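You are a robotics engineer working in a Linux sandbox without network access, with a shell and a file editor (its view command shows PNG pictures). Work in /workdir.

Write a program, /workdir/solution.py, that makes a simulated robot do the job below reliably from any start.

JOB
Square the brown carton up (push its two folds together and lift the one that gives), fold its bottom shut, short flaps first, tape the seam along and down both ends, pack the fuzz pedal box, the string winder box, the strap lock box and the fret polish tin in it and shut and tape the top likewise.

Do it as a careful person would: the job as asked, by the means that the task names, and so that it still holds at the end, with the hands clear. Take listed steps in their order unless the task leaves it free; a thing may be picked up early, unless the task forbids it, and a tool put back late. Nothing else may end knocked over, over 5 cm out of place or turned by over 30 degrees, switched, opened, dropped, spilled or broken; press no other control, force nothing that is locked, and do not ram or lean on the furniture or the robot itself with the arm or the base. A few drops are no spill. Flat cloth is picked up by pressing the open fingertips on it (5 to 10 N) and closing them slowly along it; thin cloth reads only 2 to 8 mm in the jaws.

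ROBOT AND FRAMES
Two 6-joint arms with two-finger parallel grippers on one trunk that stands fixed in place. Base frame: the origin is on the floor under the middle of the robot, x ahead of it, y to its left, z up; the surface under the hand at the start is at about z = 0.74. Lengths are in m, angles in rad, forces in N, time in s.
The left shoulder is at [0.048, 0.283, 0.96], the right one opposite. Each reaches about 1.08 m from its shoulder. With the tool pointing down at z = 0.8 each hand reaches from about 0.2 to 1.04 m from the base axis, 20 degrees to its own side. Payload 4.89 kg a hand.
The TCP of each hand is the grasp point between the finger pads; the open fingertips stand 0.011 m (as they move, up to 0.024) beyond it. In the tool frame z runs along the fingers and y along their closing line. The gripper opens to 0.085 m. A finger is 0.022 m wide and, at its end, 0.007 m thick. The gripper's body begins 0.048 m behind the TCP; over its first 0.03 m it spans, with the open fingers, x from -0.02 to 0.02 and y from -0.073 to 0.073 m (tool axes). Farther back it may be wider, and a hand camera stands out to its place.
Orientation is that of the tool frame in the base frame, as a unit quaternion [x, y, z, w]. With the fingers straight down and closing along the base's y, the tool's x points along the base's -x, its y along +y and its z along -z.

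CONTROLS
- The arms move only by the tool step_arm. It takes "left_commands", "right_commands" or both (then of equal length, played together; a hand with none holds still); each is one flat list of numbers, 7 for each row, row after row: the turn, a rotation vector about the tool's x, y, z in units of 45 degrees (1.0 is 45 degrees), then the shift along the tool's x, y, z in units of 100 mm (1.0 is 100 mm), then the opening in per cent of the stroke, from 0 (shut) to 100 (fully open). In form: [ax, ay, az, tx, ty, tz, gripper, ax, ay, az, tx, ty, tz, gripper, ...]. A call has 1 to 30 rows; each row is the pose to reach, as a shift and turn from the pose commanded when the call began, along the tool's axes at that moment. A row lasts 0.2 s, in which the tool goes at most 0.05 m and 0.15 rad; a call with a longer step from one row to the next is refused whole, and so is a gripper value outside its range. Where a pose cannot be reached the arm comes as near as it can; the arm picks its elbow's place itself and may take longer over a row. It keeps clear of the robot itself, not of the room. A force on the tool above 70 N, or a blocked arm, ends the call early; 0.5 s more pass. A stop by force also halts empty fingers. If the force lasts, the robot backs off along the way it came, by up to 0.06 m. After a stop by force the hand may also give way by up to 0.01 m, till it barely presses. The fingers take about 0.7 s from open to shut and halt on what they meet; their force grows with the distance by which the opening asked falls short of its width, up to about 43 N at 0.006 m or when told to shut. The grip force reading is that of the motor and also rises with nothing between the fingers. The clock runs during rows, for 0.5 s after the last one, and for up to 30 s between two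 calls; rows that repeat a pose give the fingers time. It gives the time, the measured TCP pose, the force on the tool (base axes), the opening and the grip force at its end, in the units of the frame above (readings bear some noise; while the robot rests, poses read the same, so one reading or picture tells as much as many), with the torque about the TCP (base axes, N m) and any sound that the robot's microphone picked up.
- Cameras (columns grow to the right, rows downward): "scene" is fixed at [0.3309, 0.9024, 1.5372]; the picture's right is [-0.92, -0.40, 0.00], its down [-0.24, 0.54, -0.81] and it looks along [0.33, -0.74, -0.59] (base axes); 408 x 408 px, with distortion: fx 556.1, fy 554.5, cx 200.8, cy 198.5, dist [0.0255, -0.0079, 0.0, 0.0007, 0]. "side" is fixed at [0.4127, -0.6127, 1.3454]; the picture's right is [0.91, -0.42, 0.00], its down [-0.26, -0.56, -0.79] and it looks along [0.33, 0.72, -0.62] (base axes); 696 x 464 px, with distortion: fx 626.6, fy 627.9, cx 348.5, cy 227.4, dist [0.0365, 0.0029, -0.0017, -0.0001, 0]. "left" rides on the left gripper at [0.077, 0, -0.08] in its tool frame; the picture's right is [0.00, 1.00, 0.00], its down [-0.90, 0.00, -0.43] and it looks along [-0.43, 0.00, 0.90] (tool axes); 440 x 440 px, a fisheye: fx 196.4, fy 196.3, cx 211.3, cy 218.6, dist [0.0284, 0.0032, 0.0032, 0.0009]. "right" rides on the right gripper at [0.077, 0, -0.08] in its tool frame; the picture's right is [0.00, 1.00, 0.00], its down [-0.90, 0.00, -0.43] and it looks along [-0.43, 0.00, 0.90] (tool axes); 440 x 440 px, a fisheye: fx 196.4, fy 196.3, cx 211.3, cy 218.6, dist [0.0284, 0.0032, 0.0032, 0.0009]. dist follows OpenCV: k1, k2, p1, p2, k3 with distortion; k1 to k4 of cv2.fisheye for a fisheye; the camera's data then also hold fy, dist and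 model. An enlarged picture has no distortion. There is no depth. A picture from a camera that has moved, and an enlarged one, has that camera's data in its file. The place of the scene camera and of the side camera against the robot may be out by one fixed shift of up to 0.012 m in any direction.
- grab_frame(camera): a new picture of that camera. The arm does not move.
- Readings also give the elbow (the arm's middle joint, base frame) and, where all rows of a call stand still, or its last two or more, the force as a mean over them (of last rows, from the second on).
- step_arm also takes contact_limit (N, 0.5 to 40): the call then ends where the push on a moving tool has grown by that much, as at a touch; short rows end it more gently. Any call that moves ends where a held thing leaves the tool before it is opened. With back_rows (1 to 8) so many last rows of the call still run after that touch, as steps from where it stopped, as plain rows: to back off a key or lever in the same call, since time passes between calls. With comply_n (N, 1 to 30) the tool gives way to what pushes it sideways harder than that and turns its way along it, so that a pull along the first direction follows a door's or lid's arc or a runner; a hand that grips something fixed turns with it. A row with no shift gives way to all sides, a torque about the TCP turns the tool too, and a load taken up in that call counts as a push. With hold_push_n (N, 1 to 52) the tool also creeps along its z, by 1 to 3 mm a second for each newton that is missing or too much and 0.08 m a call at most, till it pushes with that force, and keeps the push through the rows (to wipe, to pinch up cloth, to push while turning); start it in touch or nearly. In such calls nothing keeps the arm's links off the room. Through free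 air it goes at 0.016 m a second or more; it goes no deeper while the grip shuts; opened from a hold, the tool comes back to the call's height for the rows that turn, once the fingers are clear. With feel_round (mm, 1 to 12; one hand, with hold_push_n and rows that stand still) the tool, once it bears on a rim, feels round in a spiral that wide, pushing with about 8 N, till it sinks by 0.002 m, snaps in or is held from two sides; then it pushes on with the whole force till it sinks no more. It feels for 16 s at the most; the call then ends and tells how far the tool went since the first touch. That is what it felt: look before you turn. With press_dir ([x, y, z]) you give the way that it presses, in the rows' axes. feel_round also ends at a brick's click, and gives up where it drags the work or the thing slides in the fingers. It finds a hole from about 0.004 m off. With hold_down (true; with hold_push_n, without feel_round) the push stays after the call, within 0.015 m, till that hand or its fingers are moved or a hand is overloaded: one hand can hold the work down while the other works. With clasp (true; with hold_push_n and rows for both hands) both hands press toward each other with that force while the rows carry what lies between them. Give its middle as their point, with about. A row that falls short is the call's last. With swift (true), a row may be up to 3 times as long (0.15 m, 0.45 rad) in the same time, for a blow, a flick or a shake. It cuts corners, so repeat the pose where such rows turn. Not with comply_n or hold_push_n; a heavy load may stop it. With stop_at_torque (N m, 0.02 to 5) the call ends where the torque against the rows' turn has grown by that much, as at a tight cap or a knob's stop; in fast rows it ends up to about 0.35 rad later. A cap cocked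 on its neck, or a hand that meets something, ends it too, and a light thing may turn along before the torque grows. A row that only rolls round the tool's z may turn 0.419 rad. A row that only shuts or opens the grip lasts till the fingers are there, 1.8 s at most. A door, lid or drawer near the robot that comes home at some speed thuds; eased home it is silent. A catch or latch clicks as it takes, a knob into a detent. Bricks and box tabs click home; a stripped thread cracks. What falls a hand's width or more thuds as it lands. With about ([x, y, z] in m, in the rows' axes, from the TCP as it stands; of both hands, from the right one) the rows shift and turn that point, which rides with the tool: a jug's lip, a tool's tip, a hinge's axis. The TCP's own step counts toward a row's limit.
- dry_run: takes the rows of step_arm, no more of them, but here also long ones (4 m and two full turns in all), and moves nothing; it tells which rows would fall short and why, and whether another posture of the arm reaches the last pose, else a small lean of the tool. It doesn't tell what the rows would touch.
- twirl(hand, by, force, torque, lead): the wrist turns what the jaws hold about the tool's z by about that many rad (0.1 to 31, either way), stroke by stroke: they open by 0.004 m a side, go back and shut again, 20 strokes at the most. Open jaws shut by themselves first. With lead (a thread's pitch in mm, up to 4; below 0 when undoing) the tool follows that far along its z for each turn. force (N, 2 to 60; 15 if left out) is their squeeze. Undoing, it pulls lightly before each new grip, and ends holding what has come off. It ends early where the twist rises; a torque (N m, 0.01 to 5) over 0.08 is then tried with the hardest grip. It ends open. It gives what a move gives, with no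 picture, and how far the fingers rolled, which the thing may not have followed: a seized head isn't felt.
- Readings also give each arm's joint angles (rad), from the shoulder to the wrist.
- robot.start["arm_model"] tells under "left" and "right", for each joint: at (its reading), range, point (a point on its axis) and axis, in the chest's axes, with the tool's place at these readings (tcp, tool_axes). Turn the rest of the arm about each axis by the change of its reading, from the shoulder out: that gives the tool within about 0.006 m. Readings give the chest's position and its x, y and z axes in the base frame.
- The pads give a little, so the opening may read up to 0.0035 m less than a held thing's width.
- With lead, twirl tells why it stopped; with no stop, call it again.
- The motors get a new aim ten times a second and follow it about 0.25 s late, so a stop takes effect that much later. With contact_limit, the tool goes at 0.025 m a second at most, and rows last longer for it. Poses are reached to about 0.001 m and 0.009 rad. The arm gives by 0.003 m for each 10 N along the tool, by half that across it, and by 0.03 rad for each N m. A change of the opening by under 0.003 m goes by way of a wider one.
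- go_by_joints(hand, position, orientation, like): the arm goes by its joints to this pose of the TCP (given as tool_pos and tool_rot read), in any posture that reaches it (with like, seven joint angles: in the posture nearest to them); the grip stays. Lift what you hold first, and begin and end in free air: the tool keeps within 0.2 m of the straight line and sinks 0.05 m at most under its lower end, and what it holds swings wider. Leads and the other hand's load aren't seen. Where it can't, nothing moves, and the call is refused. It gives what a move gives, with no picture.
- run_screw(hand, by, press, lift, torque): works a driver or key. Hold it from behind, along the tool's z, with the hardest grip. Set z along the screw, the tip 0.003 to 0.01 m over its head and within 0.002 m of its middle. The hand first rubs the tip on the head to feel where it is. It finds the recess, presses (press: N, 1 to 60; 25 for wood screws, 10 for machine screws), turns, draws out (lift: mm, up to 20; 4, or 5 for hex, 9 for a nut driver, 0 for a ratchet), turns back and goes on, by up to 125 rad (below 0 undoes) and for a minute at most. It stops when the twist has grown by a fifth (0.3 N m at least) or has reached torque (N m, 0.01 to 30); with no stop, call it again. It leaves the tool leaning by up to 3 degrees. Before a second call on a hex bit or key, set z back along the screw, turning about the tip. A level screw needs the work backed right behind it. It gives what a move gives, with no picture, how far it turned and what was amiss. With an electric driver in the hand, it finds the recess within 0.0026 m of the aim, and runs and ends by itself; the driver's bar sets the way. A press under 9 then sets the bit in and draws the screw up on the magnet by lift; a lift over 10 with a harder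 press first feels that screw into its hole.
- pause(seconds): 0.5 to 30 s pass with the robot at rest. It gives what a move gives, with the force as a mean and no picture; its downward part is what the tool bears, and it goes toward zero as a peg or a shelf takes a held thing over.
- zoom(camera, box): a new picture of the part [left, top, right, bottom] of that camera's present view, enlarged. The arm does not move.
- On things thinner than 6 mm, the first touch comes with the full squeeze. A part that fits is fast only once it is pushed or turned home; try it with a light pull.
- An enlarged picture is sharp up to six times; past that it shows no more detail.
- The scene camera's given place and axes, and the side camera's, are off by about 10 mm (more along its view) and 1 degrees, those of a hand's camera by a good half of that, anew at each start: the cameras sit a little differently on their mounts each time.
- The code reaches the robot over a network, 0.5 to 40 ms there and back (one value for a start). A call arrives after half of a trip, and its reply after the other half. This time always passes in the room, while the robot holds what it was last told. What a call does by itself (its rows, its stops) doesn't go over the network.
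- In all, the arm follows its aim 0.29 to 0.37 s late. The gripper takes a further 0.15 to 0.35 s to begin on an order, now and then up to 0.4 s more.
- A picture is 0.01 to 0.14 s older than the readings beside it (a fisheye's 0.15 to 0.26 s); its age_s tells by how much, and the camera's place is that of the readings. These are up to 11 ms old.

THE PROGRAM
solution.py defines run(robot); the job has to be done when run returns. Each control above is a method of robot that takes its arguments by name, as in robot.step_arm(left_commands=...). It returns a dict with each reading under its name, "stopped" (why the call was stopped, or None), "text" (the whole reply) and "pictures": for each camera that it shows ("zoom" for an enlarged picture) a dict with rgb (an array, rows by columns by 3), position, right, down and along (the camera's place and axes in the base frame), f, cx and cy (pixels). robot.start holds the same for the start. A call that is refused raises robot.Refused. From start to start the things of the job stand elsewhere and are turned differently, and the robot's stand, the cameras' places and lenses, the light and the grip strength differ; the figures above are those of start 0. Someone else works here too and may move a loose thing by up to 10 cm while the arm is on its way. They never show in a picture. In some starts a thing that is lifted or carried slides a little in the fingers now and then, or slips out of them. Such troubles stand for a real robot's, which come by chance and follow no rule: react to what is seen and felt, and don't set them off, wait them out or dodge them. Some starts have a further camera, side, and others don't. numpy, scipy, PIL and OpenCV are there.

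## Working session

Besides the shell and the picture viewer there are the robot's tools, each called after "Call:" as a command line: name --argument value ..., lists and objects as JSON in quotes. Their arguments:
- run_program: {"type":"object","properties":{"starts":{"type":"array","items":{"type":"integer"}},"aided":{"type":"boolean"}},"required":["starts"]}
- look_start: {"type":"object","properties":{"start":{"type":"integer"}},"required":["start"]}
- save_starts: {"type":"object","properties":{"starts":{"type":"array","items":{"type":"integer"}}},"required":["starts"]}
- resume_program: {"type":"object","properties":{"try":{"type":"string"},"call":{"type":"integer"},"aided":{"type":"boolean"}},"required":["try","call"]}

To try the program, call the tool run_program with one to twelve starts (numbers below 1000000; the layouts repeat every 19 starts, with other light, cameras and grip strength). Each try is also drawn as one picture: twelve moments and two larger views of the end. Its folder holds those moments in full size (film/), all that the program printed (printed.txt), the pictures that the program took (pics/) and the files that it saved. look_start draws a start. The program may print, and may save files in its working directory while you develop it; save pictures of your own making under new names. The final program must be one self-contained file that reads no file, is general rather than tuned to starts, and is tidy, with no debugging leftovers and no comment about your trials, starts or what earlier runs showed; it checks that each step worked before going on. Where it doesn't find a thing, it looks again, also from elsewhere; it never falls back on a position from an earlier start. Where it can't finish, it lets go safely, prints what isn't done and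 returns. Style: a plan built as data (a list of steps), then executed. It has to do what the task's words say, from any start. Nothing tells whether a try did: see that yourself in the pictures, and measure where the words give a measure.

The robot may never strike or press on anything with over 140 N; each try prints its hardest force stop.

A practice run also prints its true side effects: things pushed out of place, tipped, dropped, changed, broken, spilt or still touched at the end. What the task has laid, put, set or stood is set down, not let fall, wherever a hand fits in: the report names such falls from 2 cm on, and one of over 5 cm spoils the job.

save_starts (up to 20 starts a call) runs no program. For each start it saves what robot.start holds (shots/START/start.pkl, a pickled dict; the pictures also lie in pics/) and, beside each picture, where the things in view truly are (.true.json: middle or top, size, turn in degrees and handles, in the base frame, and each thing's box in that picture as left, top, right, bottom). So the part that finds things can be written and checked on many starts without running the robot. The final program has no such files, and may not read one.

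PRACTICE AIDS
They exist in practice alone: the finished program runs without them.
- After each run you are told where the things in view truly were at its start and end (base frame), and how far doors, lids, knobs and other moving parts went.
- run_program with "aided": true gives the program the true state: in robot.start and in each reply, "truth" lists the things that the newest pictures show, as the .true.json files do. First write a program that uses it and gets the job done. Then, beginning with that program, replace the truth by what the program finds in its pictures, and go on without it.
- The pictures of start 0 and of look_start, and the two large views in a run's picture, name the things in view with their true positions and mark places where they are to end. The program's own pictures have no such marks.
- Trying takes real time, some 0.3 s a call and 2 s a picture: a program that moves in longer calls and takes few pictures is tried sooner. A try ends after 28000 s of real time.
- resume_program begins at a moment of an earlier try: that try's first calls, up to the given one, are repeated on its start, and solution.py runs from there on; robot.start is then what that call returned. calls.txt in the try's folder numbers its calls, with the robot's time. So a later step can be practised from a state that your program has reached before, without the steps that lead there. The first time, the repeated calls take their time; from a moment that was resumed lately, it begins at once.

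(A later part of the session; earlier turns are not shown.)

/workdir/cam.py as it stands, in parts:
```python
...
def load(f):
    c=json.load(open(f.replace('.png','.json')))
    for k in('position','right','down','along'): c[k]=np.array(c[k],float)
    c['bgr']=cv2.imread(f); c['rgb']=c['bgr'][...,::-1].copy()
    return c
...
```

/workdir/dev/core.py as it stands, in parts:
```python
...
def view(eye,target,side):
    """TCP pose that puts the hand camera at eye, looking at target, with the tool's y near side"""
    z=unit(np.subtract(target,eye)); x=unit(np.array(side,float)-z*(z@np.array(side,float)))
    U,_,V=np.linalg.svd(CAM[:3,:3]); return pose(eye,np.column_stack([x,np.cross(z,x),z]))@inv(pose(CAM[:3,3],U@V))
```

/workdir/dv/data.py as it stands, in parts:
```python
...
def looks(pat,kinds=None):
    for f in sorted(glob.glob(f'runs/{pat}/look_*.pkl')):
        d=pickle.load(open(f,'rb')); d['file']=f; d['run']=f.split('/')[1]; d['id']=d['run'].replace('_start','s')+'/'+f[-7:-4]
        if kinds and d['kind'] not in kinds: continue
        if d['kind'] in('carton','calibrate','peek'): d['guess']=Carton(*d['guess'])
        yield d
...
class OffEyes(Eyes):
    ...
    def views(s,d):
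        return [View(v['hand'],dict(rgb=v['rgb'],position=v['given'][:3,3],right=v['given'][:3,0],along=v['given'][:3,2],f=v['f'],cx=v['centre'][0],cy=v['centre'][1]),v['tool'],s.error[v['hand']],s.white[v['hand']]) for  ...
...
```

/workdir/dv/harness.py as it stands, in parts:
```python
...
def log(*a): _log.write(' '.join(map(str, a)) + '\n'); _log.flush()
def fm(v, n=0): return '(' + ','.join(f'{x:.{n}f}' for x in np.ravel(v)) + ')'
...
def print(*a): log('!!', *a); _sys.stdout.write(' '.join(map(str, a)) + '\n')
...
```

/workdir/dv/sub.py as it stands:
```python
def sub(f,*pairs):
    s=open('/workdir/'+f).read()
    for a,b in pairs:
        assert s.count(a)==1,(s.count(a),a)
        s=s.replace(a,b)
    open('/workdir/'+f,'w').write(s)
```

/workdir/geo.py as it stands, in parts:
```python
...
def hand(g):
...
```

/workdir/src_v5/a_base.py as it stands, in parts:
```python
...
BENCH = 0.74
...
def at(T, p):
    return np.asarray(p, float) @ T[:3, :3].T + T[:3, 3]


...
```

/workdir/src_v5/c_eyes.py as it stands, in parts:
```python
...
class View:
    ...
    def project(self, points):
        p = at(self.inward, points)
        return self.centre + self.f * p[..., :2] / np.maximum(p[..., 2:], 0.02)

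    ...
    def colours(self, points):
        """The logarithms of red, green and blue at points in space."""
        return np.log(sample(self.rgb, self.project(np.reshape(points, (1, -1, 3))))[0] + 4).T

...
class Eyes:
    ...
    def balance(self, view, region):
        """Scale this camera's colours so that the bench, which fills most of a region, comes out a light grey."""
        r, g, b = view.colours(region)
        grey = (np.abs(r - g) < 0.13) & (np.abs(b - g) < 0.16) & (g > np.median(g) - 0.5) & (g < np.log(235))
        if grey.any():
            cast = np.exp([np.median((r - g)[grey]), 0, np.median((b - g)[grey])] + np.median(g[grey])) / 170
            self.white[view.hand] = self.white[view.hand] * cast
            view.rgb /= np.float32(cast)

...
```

```bash
cd /workdir && sed -n 330,727p src/d_job.py
```

```text
        arms, gun = self.arms, self.find_gun()
        face_up = gun if gun[2, 2] > 0 else gun @ turn(X, 180)
        grasp = face_up @ GUN_GRASP
        if self.gun_home is None:
            self.gun_home = face_up
        self.go(right=backed(grasp, 0.07), grips={"right": 80})
        arms.ease(right=grasp)
        arms.take("right", HANDLE_WIDTH)
        self.grasp, self.handle = GUN_GRASP, self.eyes.handle_end()
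        arms.must(right=raised(grasp, 0.06), speed=0.06, rest=4)
        if arms.force("right")[2] > -0.8 * GUN_WEIGHT:
            arms.must(right=grasp, speed=0.06)
            arms.fingers("right", 70)
            raise Trouble("the nose of the tape gun stayed on the bench")

    def change_sides(self):
        """Have the left hand hold the gun by its roll and turn it, so that the right one gets it from the other side."""
        arms, grasps = self.arms, (turn(X, 180) @ GUN_GRASP, GUN_GRASP)
        on_roll = shift(HUB[0], HUB[1] + 0.04, 0) @ axes(X, Z)
        between, off = shift(0.6, -0.1, 1.17) @ turn(X, 45) @ turn(Z, 25), shift(-0.1, -0.25, 0.06)
        guns = [between @ turn(Y, 90 + 45 * np.sign(grasp[2, 2])) @ shift(-on_roll[:3, 3]) for grasp in grasps]
        lefts, rights = [gun @ on_roll for gun in guns], [gun @ grasp for gun, grasp in zip(guns, grasps)]
        arms.travel(left=shift(0, 0.1, 0) @ backed(lefts[0], 0.08), grips={"left": 100})
        arms.travel(right=[raised(arms.aim["right"], 0.19), off @ rights[0], rights[0]])
        arms.must(left=backed(lefts[0], 0.06))
        arms.ease(left=lefts[0])
        arms.take("left", ROLL_WIDTH)
        self.carried = place([self.edge + 0.15, self.lane + 0.19, BENCH + 0.105], upright(180))
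        arms.fingers("right", 80)
        arms.must(right=backed(rights[0], 0.15))
        arms.travel(left=lefts[1], right=backed(rights[1], 0.15))
        arms.must(left=lefts[1], right=backed(rights[1], 0.06))
        arms.ease(right=rights[1])
        arms.take("right", HANDLE_WIDTH)
        arms.fingers("left", 100)
        arms.must(left=backed(lefts[1], 0.1))
        arms.travel(right=off @ rights[1])
        arms.travel(left=self.aside("left"))
        arms.travel(right=raised(self.gun_home @ GUN_GRASP, 0.25))

    def take_gun(self):
        """Take the gun by its handle; if it lies upside down, first lay it back the right way up."""
        self.lift_gun()
        if self.gun[2, 2] < 0:
            self.change_sides()
            self.put_gun_back()
            self.lift_gun()

    def holds_gun(self):
        return self.arms.holding.get("right", 0) > HANDLE_WIDTH / 2

    def carry_gun(self, goal):
        """Bring the gun to a pose, turning it low over the free part of the bench to the right of the carton."""
        def low(T):
            hull = at(T @ inv(self.grasp), GUN_HULL)
            (x, y, _), z = hull.max(0), hull[:, 2].min()
            return drawn_in("right", shift(self.edge + 0.28 - x, min(0, self.carton.y - 0.15 - y), BENCH + 0.04 - z) @ T)

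        start = self.arms.aim["right"]
        way = [low(T) for T in [start] + swing("right", start, goal)]
        over = drawn_in("right", raised(way[0], max(0, start[2, 3] - way[0][2, 3])))
        self.arms.must(right=[over, *way], speed=0.15, rate=0.6)
        self.arms.travel(right=goal)

    def put_gun_back(self):
        arms, grasp = self.arms, self.gun_home @ self.grasp
        self.carry_gun(raised(grasp, 0.03))
        arms.touch("right", raised(grasp, -0.008), 3)
        arms.fingers("right", 70)
        self.gun = self.gun_home
        arms.must(right=backed(arms.aim["right"], 0.07), rest=3)

    def restore_gun(self):
        """Look where the gun lies, and fetch it back if it fell on the way."""
        self.find_gun()
        if not self.is_gun_back():
            self.take_gun()
            self.put_gun_back()
            self.find_gun()

    def is_gun_back(self):
        gone, turned = apart(self.gun, self.gun_home)
        return gone < 0.025 and turned < 0.3

    def check_grasp(self):
        """Allow for it if the gun has sagged in the fingers, which lifts the handle's end before the camera."""
        sag = (self.eyes.handle_end() - self.handle) / HANDLE_LEVER
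        if DEBUG: note('sag', '%.1f' % sag, true_grasp(self))
        if sag > 1:
            self.grasp = GUN_GRASP @ turn(Y, -min(sag, 7))
        if sag > 7:
            raise Trouble("the tape gun has slid in the fingers")

    def gun_at(self, *station):
        return self.seam @ gun_on(*station) @ self.grasp

    def roll(self, station, speed=0.02, rest=0):
        """Roll the gun to a station on one face of the carton, keeping up its push."""
        facing, _, newtons = station[2:]
        self.arms.rub("right", self.gun_at(*station), self.seam[:3, :3] @ [-cos(facing), 0, -sin(facing)], newtons, speed, rest)
        if self.arms.gap("right") > HANDLE_WIDTH + 0.006:
            raise Trouble("the tape gun is caught and twists in the fingers")
        if DEBUG: note('roller', fm(at(inv(self.seam) @ self.arms.pose('right') @ inv(self.grasp), ROLLER)*1000,1))

    def settle(self, x, z, facing, lead, newtons):
        """The roller bears on the face through (x, z). That tells where a wall is or, on top, how far the gun has slid."""
        normal = np.array([cos(facing), 0, sin(facing)])
        contact = at(inv(self.seam) @ self.arms.pose("right") @ inv(self.grasp), ROLLER) - ROLLER_RADIUS * normal
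        error = normal * ((contact - [x, 0, z]) @ normal)
        self.seam, self.grasp = self.seam @ shift(error[0], 0, 0), shift(-error[2], 0, 0) @ self.grasp
        self.arms.aim["right"] = self.gun_at(*(contact - error)[::2], facing, lead, newtons)
        if DEBUG: note('settle', fm(error*1000,1))

    def climb(self, wall):
        """Take the roller over the far edge. If it hangs there, the gun has slid down in the fingers, so go higher."""
        stations = [(wall, -0.002, 0, 17, 5), (wall - 0.002, 0.001, 45, 18, 5), (wall - 0.014, 0.003, 90, 18, 5)]
        for _ in range(5):
            self.arms.must(right=[self.gun_at(*station) for station in stations], speed=0.012, rate=0.2, rest=3)
            if self.arms.force("right") @ self.seam[:3, 0] < 2.5:
                return
            self.grasp, stations = shift(-0.004, 0, 0) @ self.grasp, stations[-1:]
        raise Trouble("the roller hangs at the far edge")

    def tape(self):
        """Lay one strip up the far wall, along the seam and down the near wall, cut it and put the gun back."""
        if not self.holds_gun():
            self.take_gun()
        arms, top, gun, wall = self.arms, self.carton.top(), self.gun_at, LENGTH / 2 + CARD
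        self.seam, self.unrolled = top, False
        over, on = easiest("left", [[raised(straddle(top, lean), z) for z in (0.075, 0)] for lean in (35, 45, 55)])
        self.go(left=over, grips={"left": 68})
        arms.must(left=on, speed=0.04)
        arms.lean_on("left", 24)
        self.carry_gun(shift(-0.13 * top[:3, 1]) @ gun(wall + 0.022, -0.05, 0, 13, 0))
        self.check_grasp()
        arms.travel(right=gun(wall + 0.014, -0.05, 0, 13, 0))
        if not arms.touch("right", gun(wall - 0.012, -0.05, 0, 13, 0), 2.5):
            raise Trouble("the roller did not meet the far wall")
        self.settle(wall, 0, 0, 13, 1)
        arms.heard = ""
        self.roll((wall, -0.05, 0, 13, 6), rest=8)
        self.roll((wall, -0.012, 0, 15, 6), 0.012, 2)
        self.unrolled = "rip" in arms.heard
        self.climb(wall)
        self.roll((wall - 0.014, 0, 90, 18, 8), rest=4)
        self.roll((0.05, 0, 90, 5, 8))
        self.roll((0, 0, 90, 0, 8), rest=4)
        self.settle(0, 0, 90, 0, 8)
        *way, side = easiest("left", [[shift(0, y, z) @ beside_seam(top, lean) for y, z in ((0.03, 0.04), (0, 0.012), (0, 0))]
                                      for lean in (45, 53, 61)])
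        arms.must(left=shift(-0.01, 0, 0.035) @ arms.aim["left"], speed=0.05)
        arms.travel(left=[shift(-0.04, 0.1, 0.02) @ arms.aim["left"], *way], grips={"left": 0})
        arms.must(left=side, speed=0.03)
        arms.lean_on("left", 24)
        self.roll((-0.05, 0, 90, 10, 8))
        self.roll((-0.092, 0, 90, 26, 8), 0.025, 2)
        arms.must(right=[gun(-wall - 0.003, 0, 90, 30, 5), gun(-wall - 0.003, 0, 135, 38, 2),
                         gun(-wall - 0.003, -0.002, 180, 48, 0), gun(-wall - 0.002, -0.009, 180, 56, 0)], speed=0.03, rate=0.2)
        self.roll((-wall, -0.009, 180, 56, 6), rest=8)
        self.roll((-wall, -0.056, 180, 56, 6), 0.012, 2)
        self.carton = self.carton._replace(near=90, far=90, left=90, right=90)
        arms.heard = ""
        for lead in (48, 44, 41, 38, 35, 32):
            blade = max(0, 0.0256 * cos(lead) - 0.0118 * sin(lead) - ROLLER_RADIUS)
            arms.must(right=gun(-wall - blade, -0.056, 180, lead, 3), rate=0.2, rest=2)
            if "snap" in arms.heard:
                break
        arms.must(right=[gun(-wall - 0.035, -0.056, 180, 45, 0), gun(-wall - 0.04, 0.05, 180, 30, 0)], speed=0.08)
        self.put_gun_back()
        arms.travel(left=shift(0, 0.02, 0.05) @ arms.aim["left"])

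    def is_taped(self):
        """Whether tape is seen along the seam and down the near wall; glare may hide it from one place."""
        carton = self.inspect(["left"])
        covered = self.eyes.taped(carton, self.views[0])
        if not covered.all():
            covered |= self.eyes.taped(carton, self.look_at("left", at(carton.top(), [-0.05, 0, 0]), (-0.24, 0.06, 0.2), 0.16))
        return self.unrolled and covered[:20].mean() > 0.85 and covered[20:].mean() > 0.6 and "snap" in self.arms.heard

    # ---- packing

    def find_items(self):
        """Look over the bench to the left of the carton."""
        middle, margin = np.array([self.edge + 0.2, self.lane + 0.29, BENCH]), 0.17 + 0.03 * self.attempt
        self.bring_over("left", middle, OVERLOOKS[(self.attempt + 1) % 3])
        views = [self.eyes.picture("left", [middle + [x, 0, 0]], margin) for x in (-0.09, 0.09)]
        for item in ITEMS:
            seen = self.eyes.item(item, views, middle, margin + 0.09, self.carton.solids())
            if seen:
                self.items[item.name] = seen
        if DEBUG: seen_bench(self)

    def has_seen_items(self):
        return len(self.items) == len(ITEMS)

    def find(self, item):
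        """A thing as it lies on the bench, where it was last seen or on the way from there to the carton; or None."""
        last, carton = self.items[item.name].pose[:3, 3], self.carton.base()[:3, 3]
        for share, offset, within in ((0, 0, 0.13), (0, 1, 0.2), (0.5, 2, 0.22), (1, 0, 0.28)):
            near = last + share * (carton - last)
            view = self.look_at("left", near, OVERLOOKS[offset], within)
            seen = self.eyes.item(item, [view], near, within, self.carton.solids())
            if DEBUG: seen_item(self, item, seen)
            if seen:
                self.items[item.name] = seen
                return seen
        return None

    def make_way(self, item):
        """Slide the carton to the right if the hand has no room to take a thing that lies beside it."""
        c = self.carton
        for y in c.y - np.array([0, 0.04, 0.08, 0.12]):
            grasp, _ = packing_poses(item, c._replace(y=y))
            if room_beside(c._replace(y=y), grasp) > 0.005:
                if y < c.y:
                    self.slide_to(c.x, y, 0)
                    self.inspect()
                return

    def pack(self, wanted):
        arms, item = self.arms, self.find(wanted)
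        if not item:
            raise Lost("the %s is not to be seen" % wanted.name)
        self.packed.pop(item.name, None)
        self.make_way(item)
        (grasp, way), width = packing_poses(item, self.carton), item.size[1]
        self.go(left=backed(grasp, 0.06), grips={"left": (width + 0.018) / STROKE})
        view = self.eyes.picture("left", item_solids(item, item.pose), 0.1)
        again = self.eyes.item(item, [view], item.pose[:3, 3], 0.15, self.carton.solids())
        if DEBUG: seen_item(self, item, again)
        if again and apart(again.pose, item.pose)[0] > 0.007:
            self.items[item.name] = again
            raise Trouble("the %s has been moved" % item.name)
        arms.ease(left=grasp)
        arms.take("left", width)
        self.carried = grasp
        arms.must(left=raised(grasp, 0.05), speed=0.08)
        self.packed[item.name] = item._replace(pose=self.carton.base() @ shift(item.x, KNUCKLES * sin(item.tilt), 0))
        self.go(left=way[0])
        arms.ease(left=way[1:3], limit=5)
        if self.attempt < 2:        # the last time, it is set down on whatever lies in its place
            arms.ease(left=way[3])
        arms.touch("left", raised(way[-1], -0.02), 2)
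        arms.fingers("left", (width + 0.006) / STROKE)
        self.withdraw(way, item.tilt)

    def withdraw(self, way, tilt):
        """Take the empty hand out of the carton; if that hangs on it, go back and stand the hand up a little."""
        arms, low = self.arms, self.arms.aim["left"]
        for less in (0, 4, 8):
            loose = shift(low[:3, 3]) @ turn(self.carton.base()[:3, 0], -np.sign(tilt) * less) @ shift(-low[:3, 3]) @ low
            arms.must(left=[low, loose, raised(loose, 0.03)], speed=0.05, rest=5)
            if arms.force("left")[2] > -0.9:
                return arms.must(left=way[1::-1], speed=0.07)
        arms.must(left=low, speed=0.05)
        raise Lost("the left hand does not come free of the carton")

    def is_packed(self, item):
        """Whether a thing is seen in the carton; or, as glare may hide it, went in and is nowhere on the bench."""
        middle, row = at(self.inspect(["left"]).base(), [item.x / 2, 0, 0]), np.sign(item.tilt)
        for offset in ((-0.02, -0.02 * row, 0.35), (-2 * item.x, -0.03 * row, 0.35), (-0.02, -0.1 * row, 0.35)):
            view = self.look_at("left", middle, offset, 0.14)
            inside = self.eyes.item(item, [view], middle, 0.12, packed=True)
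            if DEBUG: seen_item(self, item, inside, 'inside')
            if inside and (np.abs(at(inv(self.carton.base()), inside.pose[:3, 3])[:2]) < [LENGTH / 2, WIDTH / 2]).all():
                self.packed[item.name] = inside
                return True
        if item.name not in self.packed or self.find(item):
            return False
        print("The %s is not seen in the carton, but went there and is nowhere on the bench." % item.name)
        return True

    def push_aside(self, item):
        """Push a packed thing to the wall on its side with shut fingertips, to make room beside it."""
        arms, floor, item, side = self.arms, self.carton.floor(), self.packed[item.name], np.sign(item.tilt)
        (x, y, _), (_, width, height) = at(inv(floor), item.pose[:3, 3]), item.size
        start, end, low = side * y - width / 2 - 0.02, WIDTH / 2 - width - 0.011, height - 0.014
        marks = ((0, 0.17), (0, 0.08), (start, height + 0.015), (start, low), (end, low), (end - 0.004, height + 0.015))
        way = easiest("left", [[floor @ shift(x, side * y, z) @ turn(X, np.degrees(side * y / KNUCKLES))
                                @ place([off, 0, 0], attitude, [0, 0, tip(0)]) for y, z in marks]
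                               for _, attitude, off in reaching_in(item)])
        self.go(left=way[0], grips={"left": 0})
        arms.must(left=way[1:3], speed=0.07, rest=2)
        arms.ease(left=way[3:5], rest=2)
        arms.must(left=[way[5], way[1], way[0]], speed=0.07)

    def is_aside(self, item):
        """Whether it lies along its wall. If it will not go there, the next thing is set on it."""
        if not self.is_packed(item):
            raise Lost("the %s is no longer in the carton" % item.name)
        item = self.packed[item.name]
        y = at(inv(self.carton.base()), item.pose[:3, 3])[1]
        return np.sign(item.tilt) * y > (WIDTH - item.size[1]) / 2 - 0.008 or self.attempt > 0


def reaching_in(item):
    """Ways for the left hand to get to an item's place, its camera toward the carton's middle.

    Each is a lean, the attitude, and how far beyond the item's middle the fingers keep so as to clear the near flap.
    """
    if item.x > 0:
        return [(lean, upright(180, lean), 0) for lean in (12, 18, 24)]
    return [(lean, upright(0, lean, 180), max(0, -0.043 + 0.14 * sin(lean) - item.x)) for lean in (0, 5)[:2 - item.round]]


def packing_poses(item, carton):
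    """Where the left hand takes an item, and the way on which it lowers it into its corner.

    The knuckles only just fit between the long flaps, so the hand keeps them in the middle
    and tilts to bring the item to its side. An item that lies far off is taken a little askew.
    """
    length, width, height = item.size
    floor = carton.floor()
    tips = max(0.009, height - 0.02)
    tilted = floor @ shift(item.x, (tips + KNUCKLES) * sin(item.tilt), 0.01 + width / 2 * abs(sin(item.tilt))) @ turn(X, item.tilt)
    options = []
    for (lean, attitude, off), roll, pitch in product(reaching_in(item), (0, -11, 11), (0, -12, 12, -24, 24)):
        hold = place([off, 0, tips + 0.011 * sin(lean)], attitude, [0, 0, tip(55)])
        askew = shift(off, 0, tips) @ turn(X, roll) @ turn(Y, pitch) @ shift(-off, 0, -tips) @ hold
        way = [floor @ shift(item.x, 0, z) @ hold for z in (0.18, 0.08)]
        way += [raised(tilted @ hold, z + length / 2 * sin(abs(pitch))) for z in (0.035, 0)]
        for yaw in range(0, 360, 20 if item.round else 180):
            grasp = item.pose @ turn(Z, yaw) @ shift(0, 0, 0.02 * sin(abs(roll))) @ askew
            poses = [grasp, backed(grasp, 0.06)] + way
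            cramped = min(room_beside(carton, T) for T in poses[:2]) < 0.005
            options.append((cramped, 1.5 * abs(roll) + abs(pitch) + lean / 3, poses))
    grasp, _, *way = easiest("left", [poses for *_, poses in sorted(options, key=lambda option: option[:2])])
    return grasp, way


# ---------------------------------------------------------------- the plan: (what, step, check, arguments...)

def shutting(end):
    return [
        ("turn the carton for taping its " + end, Job.set_for_taping, Job.is_in_place),
        ("fold the far short flap of the " + end, Job.fold_short, Job.is_folded, "far"),
        ("fold the near short flap of the " + end, Job.fold_short, Job.is_folded, "near"),
        ("fold the long flaps of the " + end, Job.fold_long, Job.are_long_flaps_in),
        ("take the tape gun for the " + end, Job.take_gun, Job.holds_gun),
        ("tape the " + end, Job.tape, Job.is_taped),
        ("have the tape gun back in its place after the " + end, Job.restore_gun, Job.is_gun_back),
    ]


def packing(first, beside):
    return [
        ("pack the " + first.name, Job.pack, Job.is_packed, first),
        ("make room beside the " + first.name, Job.push_aside, Job.is_aside, first),
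        ("pack the " + beside.name, Job.pack, Job.is_packed, beside),
    ]


PLAN = [
    ("find the carton and the tape gun", Job.survey, Job.has_seen_bench),
    ("see how the cameras sit", Job.calibrate, Job.is_calibrated),
    ("slide the flat carton into the clear", Job.draw_clear, Job.is_in_place),
    ("push its folds together and lift the one that gives", Job.part_layers, Job.is_parted),
    ("square the carton up", Job.raise_walls, Job.is_square),
    ("stand it bottom up", Job.tip_over, Job.stands_on, "flaps"),
    *shutting("bottom"),
    ("tip the carton on its end", Job.tip_over, Job.stands_on, "end"),
    ("tip it on its bottom", Job.tip_over, Job.stands_on, "bottom"),
    ("find the things to pack", Job.find_items, Job.has_seen_items),
    ("slide the carton toward them", Job.set_for_packing, Job.is_in_place),
    *packing(*ITEMS[:2]),
    *packing(*ITEMS[2:]),
    *shutting("top"),
]


def carry_out(job, what, step, check, *args):
    """Do a step till its check says that it worked, three times at the most."""
    for job.attempt in range(3):
        try:
            step(job, *args)
        except (Trouble, job.arms.robot.Refused) as trouble:
            print("%s: %s" % (what, trouble))
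            job.let_go()
        if check(job, *args):
            return
    raise Trouble("it did not work in three goes")


def run(robot):
    job = Job(robot)
    for k, entry in enumerate(PLAN):
        try:
            carry_out(job, *entry)
        except (Trouble, Lost, robot.Refused) as trouble:
            print("Stopped at '%s': %s." % (entry[0], trouble))
            print("Not done: " + "; ".join(what for what, *_ in PLAN[k:]) + ".")
            break
    else:
        print("The carton is packed, shut and taped.")
    try:
        job.let_go()
    except (Trouble, robot.Refused) as trouble:
        print("The hands could not be drawn clear: %s." % trouble)
```

```bash
cd /workdir && cat > /tmp/w.py <<'E'
exec(open('/workdir/dv/data.py').read())
import sys
for pat in sys.argv[1:]:
  for d in looks(pat):
    e=OffEyes(d); 
    out=[]
    for v in e.views(d):
        P=np.array([(x,y,.74) for x in np.arange(.62,1.0,.005) for y in np.arange(-.6,.35,.005)])
        px=v.project(P); ok=((px>3)&(px<np.array(v.rgb.shape[1::-1])-3)).all(1)&(at(v.inward,P)[:,2]>0.05)
        if ok.sum()<50: out.append('-'); continue
        r,g,b=v.colours(P[ok]); m=(np.abs(r-g)<.35)&(np.abs(b-g)<.25)&(g>np.log(50))&(g<np.log(235))
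        if m.sum()<20: out.append('--'); continue
        out.append('%s r-g %+.2f b-g %+.2f g %3.0f (%.2f)'%(v.hand[0],np.median((r-g)[m]),np.median((b-g)[m]),np.exp(np.median(g[m])),m.mean()))
    print(d['id'],d['kind'],' | '.join(out[:3]))
E
python3 /tmp/w.py 069_start579
```

```text
069s579/003 bench l r-g +0.12 b-g -0.20 g 149 (0.37) | r r-g +0.00 b-g -0.01 g 168 (0.54)
069s579/022 calibrate l r-g +0.11 b-g -0.20 g 165 (0.36) | l r-g +0.12 b-g -0.20 g 139 (0.28) | l r-g +0.11 b-g -0.19 g 165 (0.30)
069s579/031 carton l r-g +0.11 b-g -0.20 g 169 (0.35) | r r-g -0.00 b-g -0.01 g 161 (0.48)
069s579/034 carton l r-g +0.11 b-g -0.19 g 170 (0.47) | r r-g -0.00 b-g -0.00 g 196 (0.58)
069s579/037 carton l r-g +0.11 b-g -0.19 g 178 (0.42) | r r-g -0.00 b-g -0.01 g 167 (0.65)
069s579/045 carton l r-g +0.11 b-g -0.20 g 173 (0.30) | r r-g -0.00 b-g -0.01 g 165 (0.49)
069s579/057 carton l r-g +0.12 b-g -0.20 g 162 (0.20) | r r-g -0.01 b-g -0.12 g 141 (0.40)
069s579/060 carton l r-g +0.11 b-g -0.19 g 174 (0.39) | r r-g -0.00 b-g -0.02 g 153 (0.51)
069s579/063 carton l r-g +0.11 b-g -0.19 g 169 (0.37) | r r-g -0.00 b-g -0.01 g 171 (0.60)
069s579/076 carton l r-g +0.12 b-g -0.20 g 145 (0.22) | r r-g +0.00 b-g -0.04 g 137 (0.29)
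069s579/085 carton l r-g +0.12 b-g -0.20 g 159 (0.24) | r r-g -0.01 b-g -0.13 g 119 (0.32)
069s579/094 carton l r-g +0.12 b-g -0.20 g 154 (0.29) | r r-g -0.01 b-g -0.13 g 127 (0.32)
069s579/103 carton l r-g +0.12 b-g -0.20 g 150 (0.25) | r r-g -0.00 b-g -0.13 g 124 (0.30)
069s579/118 carton l r-g +0.12 b-g -0.20 g 174 (0.32) | r r-g -0.00 b-g -0.01 g 149 (0.46)
069s579/120 gun r r-g +0.00 b-g -0.00 g 184 (0.70)
069s579/162 carton l r-g +0.12 b-g -0.20 g 160 (0.34)
069s579/164 gun r r-g +0.00 b-g -0.00 g 183 (0.70)
069s579/177 carton l r-g +0.11 b-g -0.20 g 172 (0.22) | r r-g -0.01 b-g -0.13 g 132 (0.43)
069s579/190 carton l r-g +0.12 b-g -0.20 g 159 (0.21) | r r-g -0.02 b-g -0.13 g 122 (0.40)
069s579/192 peek r r-g +0.00 b-g -0.01 g 153 (0.38)
069s579/196 bench l r-g +0.11 b-g -0.19 g 161 (0.53) | l r-g +0.11 b-g -0.19 g 170 (0.57)
069s579/199 bench l r-g +0.11 b-g -0.20 g 164 (0.33) | l r-g +0.11 b-g -0.20 g 151 (0.59)
069s579/202 bench l r-g +0.11 b-g -0.20 g 163 (0.34) | l r-g +0.11 b-g -0.20 g 164 (0.53)
```

```bash
cd /workdir && cat > /tmp/w2.py <<'E'
exec(open('/workdir/dv/data.py').read())
REG=[(x, y, BENCH) for x in np.arange(0.6, 0.9, 0.005) for y in np.arange(-0.5, 0.1, 0.005)]
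seen=set(); S=[]
for f in sorted(glob.glob('runs/*/look_003.pkl'),reverse=True):
    run=f.split('/')[1]; st=run.split('start')[1]
    if st in seen: continue
    d=pickle.load(open(f,'rb'))
    if d['kind']!='bench' or len(d['views'])!=2 or 'white' not in d: continue
    seen.add(st)
    w=d['white']; d['white']=None; d['error']=None
    e=OffEyes(d)
    for v,raw in zip(e.views(d),d['views']):
        r,g,b=v.colours(REG)
        H,ue,we=np.histogram2d(r-g,b-g,bins=60,range=[[-.6,.6],[-.6,.6]]); H=cv2.blur(H,(3,3))*9/len(g)
        modes=[]
        for _ in range(3):
            i,j=np.unravel_index(H.argmax(),H.shape); u0,w0=ue[i]+.01,we[j]+.01
            m=(np.abs(r-g-u0)<.03)&(np.abs(b-g-w0)<.03)
            modes.append('(%+.2f %+.2f g%3.0f n%.2f)'%(u0,w0,np.exp(np.median(g[m])) if m.any() else 0,H[i,j])); H[max(0,i-4):i+5,max(0,j-4):j+5]=0
        ww=w[v.hand]
        print(run,v.hand[0],'used %+.2f %+.2f g%3.0f'%(np.log(ww[0]/ww[1]),np.log(ww[2]/ww[1]),170*ww[1]),*modes)
E
python3 /tmp/w2.py > /tmp/w2.txt; wc -l /tmp/w2.txt; grep -E "^069|^063" /tmp/w2.txt
```

```text
104 /tmp/w2.txt
069_start588 l used +0.02 -0.04 g174 (+0.21 -0.35 g174 n0.39) (+0.03 -0.05 g174 n0.32) (+0.15 -0.17 g 19 n0.04)
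069_start588 r used +0.06 -0.07 g171 (+0.25 -0.39 g166 n0.39) (+0.07 -0.09 g170 n0.35) (+0.21 -0.23 g 19 n0.03)
069_start586 l used +0.04 -0.06 g178 (+0.25 -0.39 g173 n0.42) (+0.05 -0.07 g178 n0.41) (+0.13 -0.17 g141 n0.01)
069_start586 r used +0.09 -0.10 g153 (+0.29 -0.43 g146 n0.42) (+0.09 -0.11 g153 n0.40) (+0.17 -0.21 g145 n0.01)
069_start585 l used +0.01 -0.03 g152 (+0.21 -0.35 g142 n0.42) (+0.01 -0.03 g147 n0.24) (+0.11 -0.17 g136 n0.02)
069_start585 r used +0.04 -0.01 g143 (+0.25 -0.33 g134 n0.42) (+0.05 -0.03 g140 n0.26) (+0.15 -0.19 g138 n0.02)
069_start584 l used +0.04 -0.08 g150 (+0.23 -0.41 g145 n0.34) (+0.05 -0.09 g150 n0.26) (+0.21 -0.25 g 14 n0.06)
069_start584 r used +0.12 -0.12 g161 (+0.31 -0.45 g153 n0.32) (+0.13 -0.13 g160 n0.28) (+0.31 -0.29 g 17 n0.05)
069_start583 l used +0.03 -0.07 g161 (+0.23 -0.39 g151 n0.35) (+0.05 -0.07 g160 n0.26) (+0.19 -0.23 g 15 n0.06)
069_start583 r used +0.03 -0.06 g183 (+0.23 -0.39 g169 n0.36) (+0.03 -0.07 g182 n0.27) (+0.17 -0.21 g 19 n0.06)
069_start581 l used +0.04 -0.05 g126 (+0.25 -0.39 g128 n0.43) (+0.05 -0.07 g126 n0.36) (+0.19 -0.27 g108 n0.02)
069_start581 r used +0.03 -0.05 g152 (+0.23 -0.37 g150 n0.43) (+0.03 -0.07 g153 n0.36) (+0.19 -0.27 g149 n0.02)
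069_start580 l used +0.05 -0.02 g120 (+0.25 -0.33 g113 n0.42) (+0.05 -0.03 g117 n0.26) (+0.21 -0.23 g102 n0.02)
069_start580 r used +0.04 -0.01 g126 (+0.25 -0.33 g118 n0.41) (+0.03 -0.01 g123 n0.27) (+0.11 -0.11 g126 n0.02)
069_start579 l used +0.05 +0.07 g137 (+0.37 -0.47 g118 n0.41) (+0.17 -0.13 g118 n0.32) (+0.27 -0.27 g109 n0.02)
069_start579 r used +0.05 -0.05 g131 (+0.25 -0.39 g129 n0.42) (+0.05 -0.05 g132 n0.35) (+0.21 -0.29 g122 n0.02)
069_start578 l used +0.09 -0.08 g151 (+0.29 -0.41 g141 n0.42) (+0.09 -0.09 g151 n0.36) (+0.23 -0.25 g105 n0.02)
069_start578 r used +0.08 -0.07 g171 (+0.29 -0.41 g160 n0.42) (+0.09 -0.07 g171 n0.39) (+0.23 -0.31 g162 n0.01)
069_start575 l used +0.07 -0.10 g133 (+0.27 -0.43 g134 n0.45) (+0.07 -0.11 g133 n0.32) (+0.23 -0.33 g121 n0.02)
069_start575 r used +0.05 -0.09 g131 (+0.25 -0.43 g130 n0.44) (+0.07 -0.11 g132 n0.36) (+0.21 -0.33 g125 n0.02)
069_start572 l used +0.04 -0.09 g161 (+0.25 -0.41 g154 n0.43) (+0.05 -0.09 g162 n0.41) (+0.19 -0.31 g145 n0.01)
069_start572 r used +0.07 -0.10 g138 (+0.09 -0.11 g138 n0.43) (+0.29 -0.43 g129 n0.41) (+0.23 -0.33 g127 n0.01)
069_start570 l used +0.10 -0.11 g169 (+0.31 -0.43 g168 n0.40) (+0.11 -0.11 g169 n0.34) (+0.17 -0.21 g141 n0.02)
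069_start570 r used -0.00 -0.04 g185 (+0.19 -0.37 g180 n0.42) (+0.01 -0.05 g186 n0.41) (+0.15 -0.27 g167 n0.01)
063_start397 l used +0.03 -0.03 g135 (+0.25 -0.37 g121 n0.42) (+0.03 -0.05 g136 n0.27) (+0.21 -0.17 g 12 n0.03)
063_start397 r used +0.07 -0.07 g142 (+0.27 -0.39 g129 n0.42) (+0.07 -0.07 g142 n0.27) (+0.15 -0.17 g132 n0.02)
063_start394 l used +0.01 -0.03 g186 (+0.21 -0.35 g180 n0.33) (+0.03 -0.05 g184 n0.26) (+0.17 -0.17 g 18 n0.08)
063_start394 r used +0.01 -0.03 g191 (+0.21 -0.35 g183 n0.33) (+0.01 -0.05 g191 n0.28) (+0.13 -0.15 g 24 n0.07)
063_start393 l used +0.05 -0.02 g191 (+0.25 -0.33 g179 n0.36) (+0.05 -0.03 g191 n0.24) (+0.21 -0.13 g 20 n0.08)
063_start393 r used +0.02 -0.02 g165 (+0.23 -0.33 g153 n0.34) (+0.03 -0.03 g165 n0.26) (+0.19 -0.15 g 15 n0.07)
063_start392 l used +0.01 -0.04 g127 (+0.23 -0.37 g112 n0.43) (+0.01 -0.05 g127 n0.36) (+0.17 -0.27 g113 n0.01)
063_start392 r used +0.03 -0.05 g153 (+0.25 -0.37 g135 n0.43) (+0.03 -0.05 g154 n0.38) (+0.19 -0.27 g142 n0.01)
063_start390 l used +0.09 -0.09 g121 (+0.31 -0.41 g114 n0.41) (+0.09 -0.09 g118 n0.26) (+0.17 -0.19 g107 n0.02)
063_start390 r used +0.06 -0.07 g132 (+0.27 -0.39 g124 n0.44) (+0.07 -0.09 g130 n0.28) (+0.15 -0.21 g125 n0.02)
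063_start387 l used +0.02 -0.03 g133 (+0.23 -0.35 g128 n0.35) (+0.03 -0.05 g130 n0.34) (+0.13 -0.19 g122 n0.02)
063_start387 r used -0.02 +0.00 g132 (-0.01 -0.01 g131 n0.42) (+0.19 -0.33 g127 n0.37) (+0.05 -0.11 g131 n0.01)
063_start386 l used +0.02 -0.02 g160 (+0.21 -0.33 g159 n0.36) (+0.03 -0.03 g160 n0.33) (+0.17 -0.17 g 16 n0.04)
063_start386 r used +0.04 -0.04 g167 (+0.23 -0.35 g163 n0.36) (+0.05 -0.05 g166 n0.34) (+0.19 -0.17 g 16 n0.04)
063_start384 l used +0.08 -0.08 g117 (+0.29 -0.41 g114 n0.40) (+0.09 -0.09 g112 n0.30) (+0.15 -0.19 g118 n0.02)
063_start384 r used +0.08 -0.08 g132 (+0.29 -0.41 g127 n0.40) (+0.09 -0.09 g129 n0.31) (+0.19 -0.23 g126 n0.02)
063_start383 l used +0.08 -0.07 g141 (+0.27 -0.39 g145 n0.43) (+0.09 -0.07 g140 n0.26) (+0.21 -0.25 g138 n0.02)
063_start383 r used +0.04 -0.05 g153 (+0.23 -0.37 g155 n0.42) (+0.05 -0.07 g154 n0.34) (+0.17 -0.23 g143 n0.02)
063_start381 l used +0.07 -0.08 g146 (+0.09 -0.09 g145 n0.29) (+0.27 -0.41 g142 n0.27) (+0.23 -0.23 g 14 n0.05)
063_start381 r used +0.08 -0.07 g159 (+0.09 -0.07 g158 n0.33) (+0.27 -0.39 g151 n0.27) (+0.25 -0.21 g 16 n0.06)
```

```bash
cd /workdir && cat > /tmp/w3.py <<'E'
exec(open('/workdir/dv/data.py').read())
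REG=[(x, y, BENCH) for x in np.arange(0.6, 0.9, 0.005) for y in np.arange(-0.5, 0.1, 0.005)]
seen=set(); rows=[]
for f in sorted(glob.glob('runs/*/look_003.pkl'),reverse=True):
    run=f.split('/')[1]; st=run.split('start')[1]
    if st in seen: continue
    d=pickle.load(open(f,'rb'))
    if d['kind']!='bench' or len(d['views'])!=2 or 'white' not in d: continue
    seen.add(st)
    w=d['white']; d['white']=None; d['error']=None
    e=OffEyes(d)
    for v,raw in zip(e.views(d),d['views']):
        r,g,b=v.colours(REG)
        lit=(g > np.median(g) - 0.5) & (g < np.log(235))
        wm=np.percentile((r-b)[lit],20)
        grey=lit&(np.abs(r-b-wm)<0.1)
        u,ww_,gg=np.median((r-g)[grey]),np.median((b-g)[grey]),np.exp(np.median(g[grey]))
        ww=w[v.hand]; c=u-ww_
        rows.append((run,v.hand[0],u,ww_,gg,u-np.log(ww[0]/ww[1]),ww_-np.log(ww[2]/ww[1]),gg/(170*ww[1]),((r-b)[lit]<c-0.08).mean(),((r-b)[lit]<c+0.08).mean()))
A=np.array([r[2:] for r in rows])
print('u w g du dw gratio cooler cooler+bench'); print(A.min(0)); print(np.median(A,0)); print(A.max(0))
for r in rows:
    if abs(r[5])>.015 or abs(r[6])>.015 or abs(r[7]-1)>.04: print(r[0],r[1],fm(r[2:],3))
E
python3 /tmp/w3.py
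```

```text
u w g du dw gratio cooler cooler+bench
[ -0.023  -0.132 114.372  -0.005  -0.198   0.673   0.      0.336]
[  0.045  -0.058 149.336  -0.      0.      0.995   0.033   0.431]
[  0.167   0.023 216.296   0.115   0.003   1.272   0.068   0.499]
069_start579 l (0.167,-0.132,117.720,0.115,-0.198,0.860,0.066,0.440)
055_start51 l (0.053,-0.102,181.683,-0.000,-0.000,1.069,0.040,0.387)
055_start51 r (0.018,-0.048,186.182,-0.000,0.000,1.095,0.023,0.411)
055_start48 l (0.045,-0.065,138.230,-0.001,0.000,0.813,0.066,0.384)
055_start48 r (0.033,-0.055,114.372,-0.001,0.001,0.673,0.058,0.411)
055_start46 l (0.042,-0.067,138.086,-0.000,-0.000,0.812,0.065,0.472)
055_start46 r (0.065,-0.084,144.179,0.000,-0.000,0.848,0.049,0.473)
055_start44 r (0.054,-0.083,182.046,-0.000,0.000,1.071,0.035,0.464)
055_start42 l (0.060,-0.091,117.584,-0.000,-0.000,0.692,0.043,0.442)
055_start42 r (0.032,-0.069,127.468,-0.000,0.000,0.750,0.003,0.403)
055_start38 r (0.015,-0.047,216.296,0.004,-0.003,1.272,0.000,0.336)
055_start30 l (-0.005,-0.001,127.208,-0.001,0.001,0.748,0.043,0.448)
055_start30 r (0.066,-0.027,162.623,-0.000,0.000,0.957,0.021,0.436)
055_start26 l (0.071,-0.059,126.516,-0.000,0.000,0.744,0.001,0.439)
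055_start26 r (0.095,-0.057,148.489,0.000,-0.000,0.873,0.000,0.476)
055_start22 l (0.047,-0.035,150.753,-0.000,0.000,0.887,0.061,0.406)
055_start22 r (0.044,-0.037,129.009,-0.000,0.000,0.759,0.014,0.426)
052_start37 l (0.016,0.001,159.486,-0.000,0.000,0.938,0.000,0.402)
052_start34 l (0.034,-0.017,134.567,-0.005,0.003,0.792,0.052,0.336)
052_start34 r (0.068,-0.033,132.107,-0.002,0.001,0.777,0.042,0.352)
052_start31 l (-0.002,-0.034,154.656,-0.000,0.000,0.910,0.064,0.416)
052_start28 l (0.085,-0.089,128.728,0.000,-0.001,0.757,0.065,0.435)
052_start28 r (0.085,-0.080,150.358,0.000,-0.000,0.884,0.042,0.441)
052_start24 l (0.003,-0.016,140.679,-0.001,0.000,0.828,0.035,0.422)
052_start24 r (0.060,-0.070,152.961,-0.000,0.000,0.900,0.001,0.442)
052_start23 l (0.036,0.006,130.213,-0.001,0.001,0.766,0.028,0.387)
052_start23 r (-0.005,0.011,128.340,-0.001,0.001,0.755,0.001,0.360)
052_start21 l (0.022,-0.049,128.330,-0.000,0.000,0.755,0.033,0.467)
052_start21 r (0.070,-0.065,154.184,0.000,-0.000,0.907,0.032,0.472)
051_start8 l (0.026,-0.040,151.773,-0.000,0.000,0.893,0.062,0.465)
051_start8 r (0.018,-0.044,130.854,-0.000,0.000,0.770,0.039,0.470)
051_start2 l (0.042,-0.053,142.665,0.000,-0.000,0.839,0.033,0.461)
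051_start2 r (0.057,-0.042,143.466,0.000,-0.000,0.844,0.035,0.470)
051_start17 l (0.056,-0.069,142.460,-0.001,-0.000,0.838,0.056,0.365)
051_start17 r (0.088,-0.085,153.228,-0.000,-0.000,0.901,0.049,0.395)
051_start16 l (0.040,-0.075,135.264,-0.000,-0.000,0.796,0.034,0.463)
051_start16 r (0.060,-0.065,141.197,-0.000,0.000,0.831,0.028,0.496)
051_start13 l (0.027,-0.066,156.367,-0.000,-0.000,0.920,0.044,0.396)
051_start13 r (0.051,-0.098,155.376,-0.000,-0.000,0.914,0.021,0.405)
051_start12 l (0.096,-0.113,122.379,0.001,-0.001,0.720,0.060,0.456)
051_start10 l (0.060,-0.040,120.915,-0.002,0.001,0.711,0.067,0.369)
051_start10 r (0.047,-0.037,136.128,-0.002,0.001,0.801,0.056,0.395)
051_start1 l (0.040,-0.029,158.127,-0.000,0.000,0.930,0.023,0.492)
051_start1 r (0.007,0.013,140.043,-0.001,0.000,0.824,0.000,0.499)
050_start6 l (0.088,-0.106,153.121,-0.000,-0.000,0.901,0.041,0.453)
050_start14 l (0.005,0.023,194.092,-0.000,0.000,1.142,0.015,0.415)
050_start14 r (0.013,0.005,180.124,-0.000,0.000,1.060,0.000,0.418)
047_start4 l (0.073,-0.115,133.666,0.001,-0.001,0.786,0.033,0.450)
047_start4 r (0.054,-0.111,120.911,0.001,-0.000,0.711,0.001,0.433)
```

```bash
cd /workdir && python3 - <<'E'
exec(open('/workdir/dv/sub.py').read())
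sub('src/c_eyes.py',('''        """Scale this camera's colours so that the bench, which fills most of a region, comes out a light grey."""
        r, g, b = view.colours(region)
        grey = (np.abs(r - g) < 0.13) & (np.abs(b - g) < 0.16) & (g > np.median(g) - 0.5) & (g < np.log(235))
        if grey.any():
''','''        """Scale this camera's colours so that the bench, the least red of what fills a region, comes out a light grey."""
        r, g, b = view.colours(region)
        lit = (g > np.median(g) - 0.5) & (g < np.log(240))
        if lit.any():
            grey = lit & (np.abs(r - b - np.percentile((r - b)[lit], 20, method="nearest")) < 0.1)
'''))
E
python3 -c "import numpy; print(numpy.__version__)"; awk '/== 19 /,/== 20 /' runs/069_start584/log.txt | cut -c1-220 | head -70
```

```text
2.3.5
== 19 pack the string winder box (947 s)
[219] find:530 l(946,163,983) F(0.1,0.0,0.2) g0 r(700,-370,1065) F(0.1,0.1,-0.1) g26
      spot 0.81 0 (0.81,0.36)
   SEEN item string  (1003,124) y30 err(-0.0,0.0) -0.9 z0.755 t0
[221] pack:556 l(967,103,825) F(0.1,-0.2,-0.4) g59
      spot 0.00 0 (0.00,0.00)
   SEEN item string  NONE z0.755 t0
[223] pack:563 l(984,113,792) F(-0.1,-0.5,2.1) g59
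    >> touch
!! pack the string winder box: a move was cut short: stopped in row 11 (left hand): the force on the tool changed by as much as was asked; the commanded pose now lies on the row's line, as far along as the tool got
[224] let_go:91 l(967,102,826) F(0.0,-0.4,-1.3) g59 r(689,-387,1100) F(0.3,1.4,0.5) g26
[225] let_go:93 l(727,104,1062) F(-0.1,-0.1,0.1) g59 r(730,-221,1063) F(0.2,-0.0,0.2) g26
[226] inspec:68 l(731,102,1064) F(-0.0,0.1,-0.1) g59
   SEEN 0.76 bottom 756,-59 y1.1 s-2.9 f(-0,0,1,1)  err(-0.1,+0.9) y-0.3 s-0.2 true f(0,0,0,0) rms0.3 tilt90 
[228] is_pac:591 l(811,-26,1013) F(-0.1,0.1,0.1) g59 r(700,-370,1065) F(0.0,-0.3,0.0) g26
      spot 0.00 0 (0.00,0.00)
   SEEN inside string  NONE z0.755 t0
[230] is_pac:591 l(781,-32,1025) F(0.0,0.0,-0.1) g59 r(700,-371,1065) F(0.0,0.2,-0.1) g26
      spot 0.00 0 (0.00,0.00)
   SEEN inside string  NONE z0.755 t0
[232] is_pac:591 l(837,27,1015) F(-0.1,-0.0,0.2) g59 r(700,-370,1065) F(-0.0,0.1,-0.0) g26
      spot 0.00 0 (0.00,0.00)
   SEEN inside string  NONE z0.755 t0
[234] find:530 l(947,162,985) F(0.2,0.2,0.2) g59 r(701,-370,1064) F(0.0,-0.1,-0.2) g26
      spot 0.79 0 (0.79,0.36)
   SEEN item string  (953,140) y31 err(0.4,0.4) -0.2 z0.755 t0
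[236] pack:556 l(938,132,830) F(-0.1,0.1,-0.1) g59
      spot 0.90 0 (0.90,0.45)
   SEEN item string  (954,140) y31 err(0.6,-0.4) +0.1 z0.755 t0
[238] pack:563 l(950,139,774) F(0.2,0.0,0.3) g59
[239] pack:564 l(950,138,774) F(-0.1,0.1,1.6) g39
[240] pack:566 l(950,138,823) F(0.4,-0.5,-0.3) g39
[241] pack:568 l(795,-58,960) F(-0.2,-0.1,-0.4) g39
[242] pack:569 l(794,-84,829) F(-0.1,0.9,-0.5) g39
[243] pack:571 l(794,-84,794) F(-1.3,-0.5,-0.8) g39
[244] pack:572 l(795,-84,785) F(-0.3,-0.6,0.6) g39
    >> touch
[245] pack:573 l(795,-84,786) F(-0.0,-0.8,0.7) g46
[246] withdr:581 l(794,-84,815) F(-0.1,-0.1,0.1) g46
[247] withdr:583 l(794,-58,958) F(0.3,-0.3,-0.8) g46
[248] inspec:68 l(731,100,1065) F(-0.2,0.1,-0.1) g46
   SEEN 0.61 bottom 756,-59 y1.2 s-2.8 f(-6,0,1,1)  err(-0.3,+0.7) y-0.3 s-0.2 true f(0,0,0,0) rms0.4 tilt90 
[250] is_pac:591 l(808,-24,1013) F(-0.2,-0.1,0.0) g46 r(699,-370,1065) F(0.1,-0.2,-0.0) g26
      spot 0.96 0 (0.96,0.47)
   SEEN inside string  (798,-90) y1 err(0.2,0.9) -0.0 z0.762 t0
== 20 pack the strap lock box (1073 s)
```

Call:
save_starts --starts '[1200,1201,1202,1203,1204,1205,1206,1207,1208,1209,1210,1211,1212,1213,1214,1215,1216,1217,1218,1219]'

```text
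shots/1200: start.pkl, pics/000_scene.true.json, pics/000_right.true.json, pics/000_left.true.json, pics/000_side.true.json
shots/1201: start.pkl, pics/000_scene.true.json, pics/000_right.true.json, pics/000_left.true.json, pics/000_side.true.json
shots/1202: start.pkl, pics/000_scene.true.json, pics/000_right.true.json, pics/000_left.true.json, pics/000_side.true.json
shots/1203: start.pkl, pics/000_scene.true.json, pics/000_right.true.json, pics/000_left.true.json, pics/000_side.true.json
shots/1204: start.pkl, pics/000_scene.true.json, pics/000_right.true.json, pics/000_left.true.json, pics/000_side.true.json
shots/1205: start.pkl, pics/000_scene.true.json, pics/000_right.true.json, pics/000_left.true.json, pics/000_side.true.json
shots/1206: start.pkl, pics/000_scene.true.json, pics/000_right.true.json, pics/000_left.true.json, pics/000_side.true.json
shots/1207: start.pkl, pics/000_scene.true.json, pics/000_right.true.json, pics/000_left.true.json, pics/000_side.true.json
shots/1208: start.pkl, pics/000_scene.true.json, pics/000_right.true.json, pics/000_left.true.json, pics/000_side.true.json
shots/1209: start.pkl, pics/000_scene.true.json, pics/000_right.true.json, pics/000_left.true.json, pics/000_side.true.json
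shots/1210: start.pkl, pics/000_scene.true.json, pics/000_right.true.json, pics/000_left.true.json, pics/000_side.true.json
shots/1211: start.pkl, pics/000_scene.true.json, pics/000_right.true.json, pics/000_left.true.json, pics/000_side.true.json
shots/1212: start.pkl, pics/000_scene.true.json, pics/000_right.true.json, pics/000_left.true.json, pics/000_side.true.json
shots/1213: start.pkl, pics/000_scene.true.json, pics/000_right.true.json, pics/000_left.true.json, pics/000_side.true.json
shots/1214: start.pkl, pics/000_scene.true.json, pics/000_right.true.json, pics/000_left.true.json, pics/000_side.true.json
shots/1215: start.pkl, pics/000_scene.true.json, pics/000_right.true.json, pics/000_left.true.json, pics/000_side.true.json
shots/1216: start.pkl, pics/000_scene.true.json, pics/000_right.true.json, pics/000_left.true.json, pics/000_side.true.json
shots/1217: start.pkl, pics/000_scene.true.json, pics/000_right.true.json, pics/000_left.true.json, pics/000_side.true.json
shots/1218: start.pkl, pics/000_scene.true.json, pics/000_right.true.json, pics/000_left.true.json, pics/000_side.true.json
shots/1219: start.pkl, pics/000_scene.true.json, pics/000_right.true.json, pics/000_left.true.json, pics/000_side.true.json
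```

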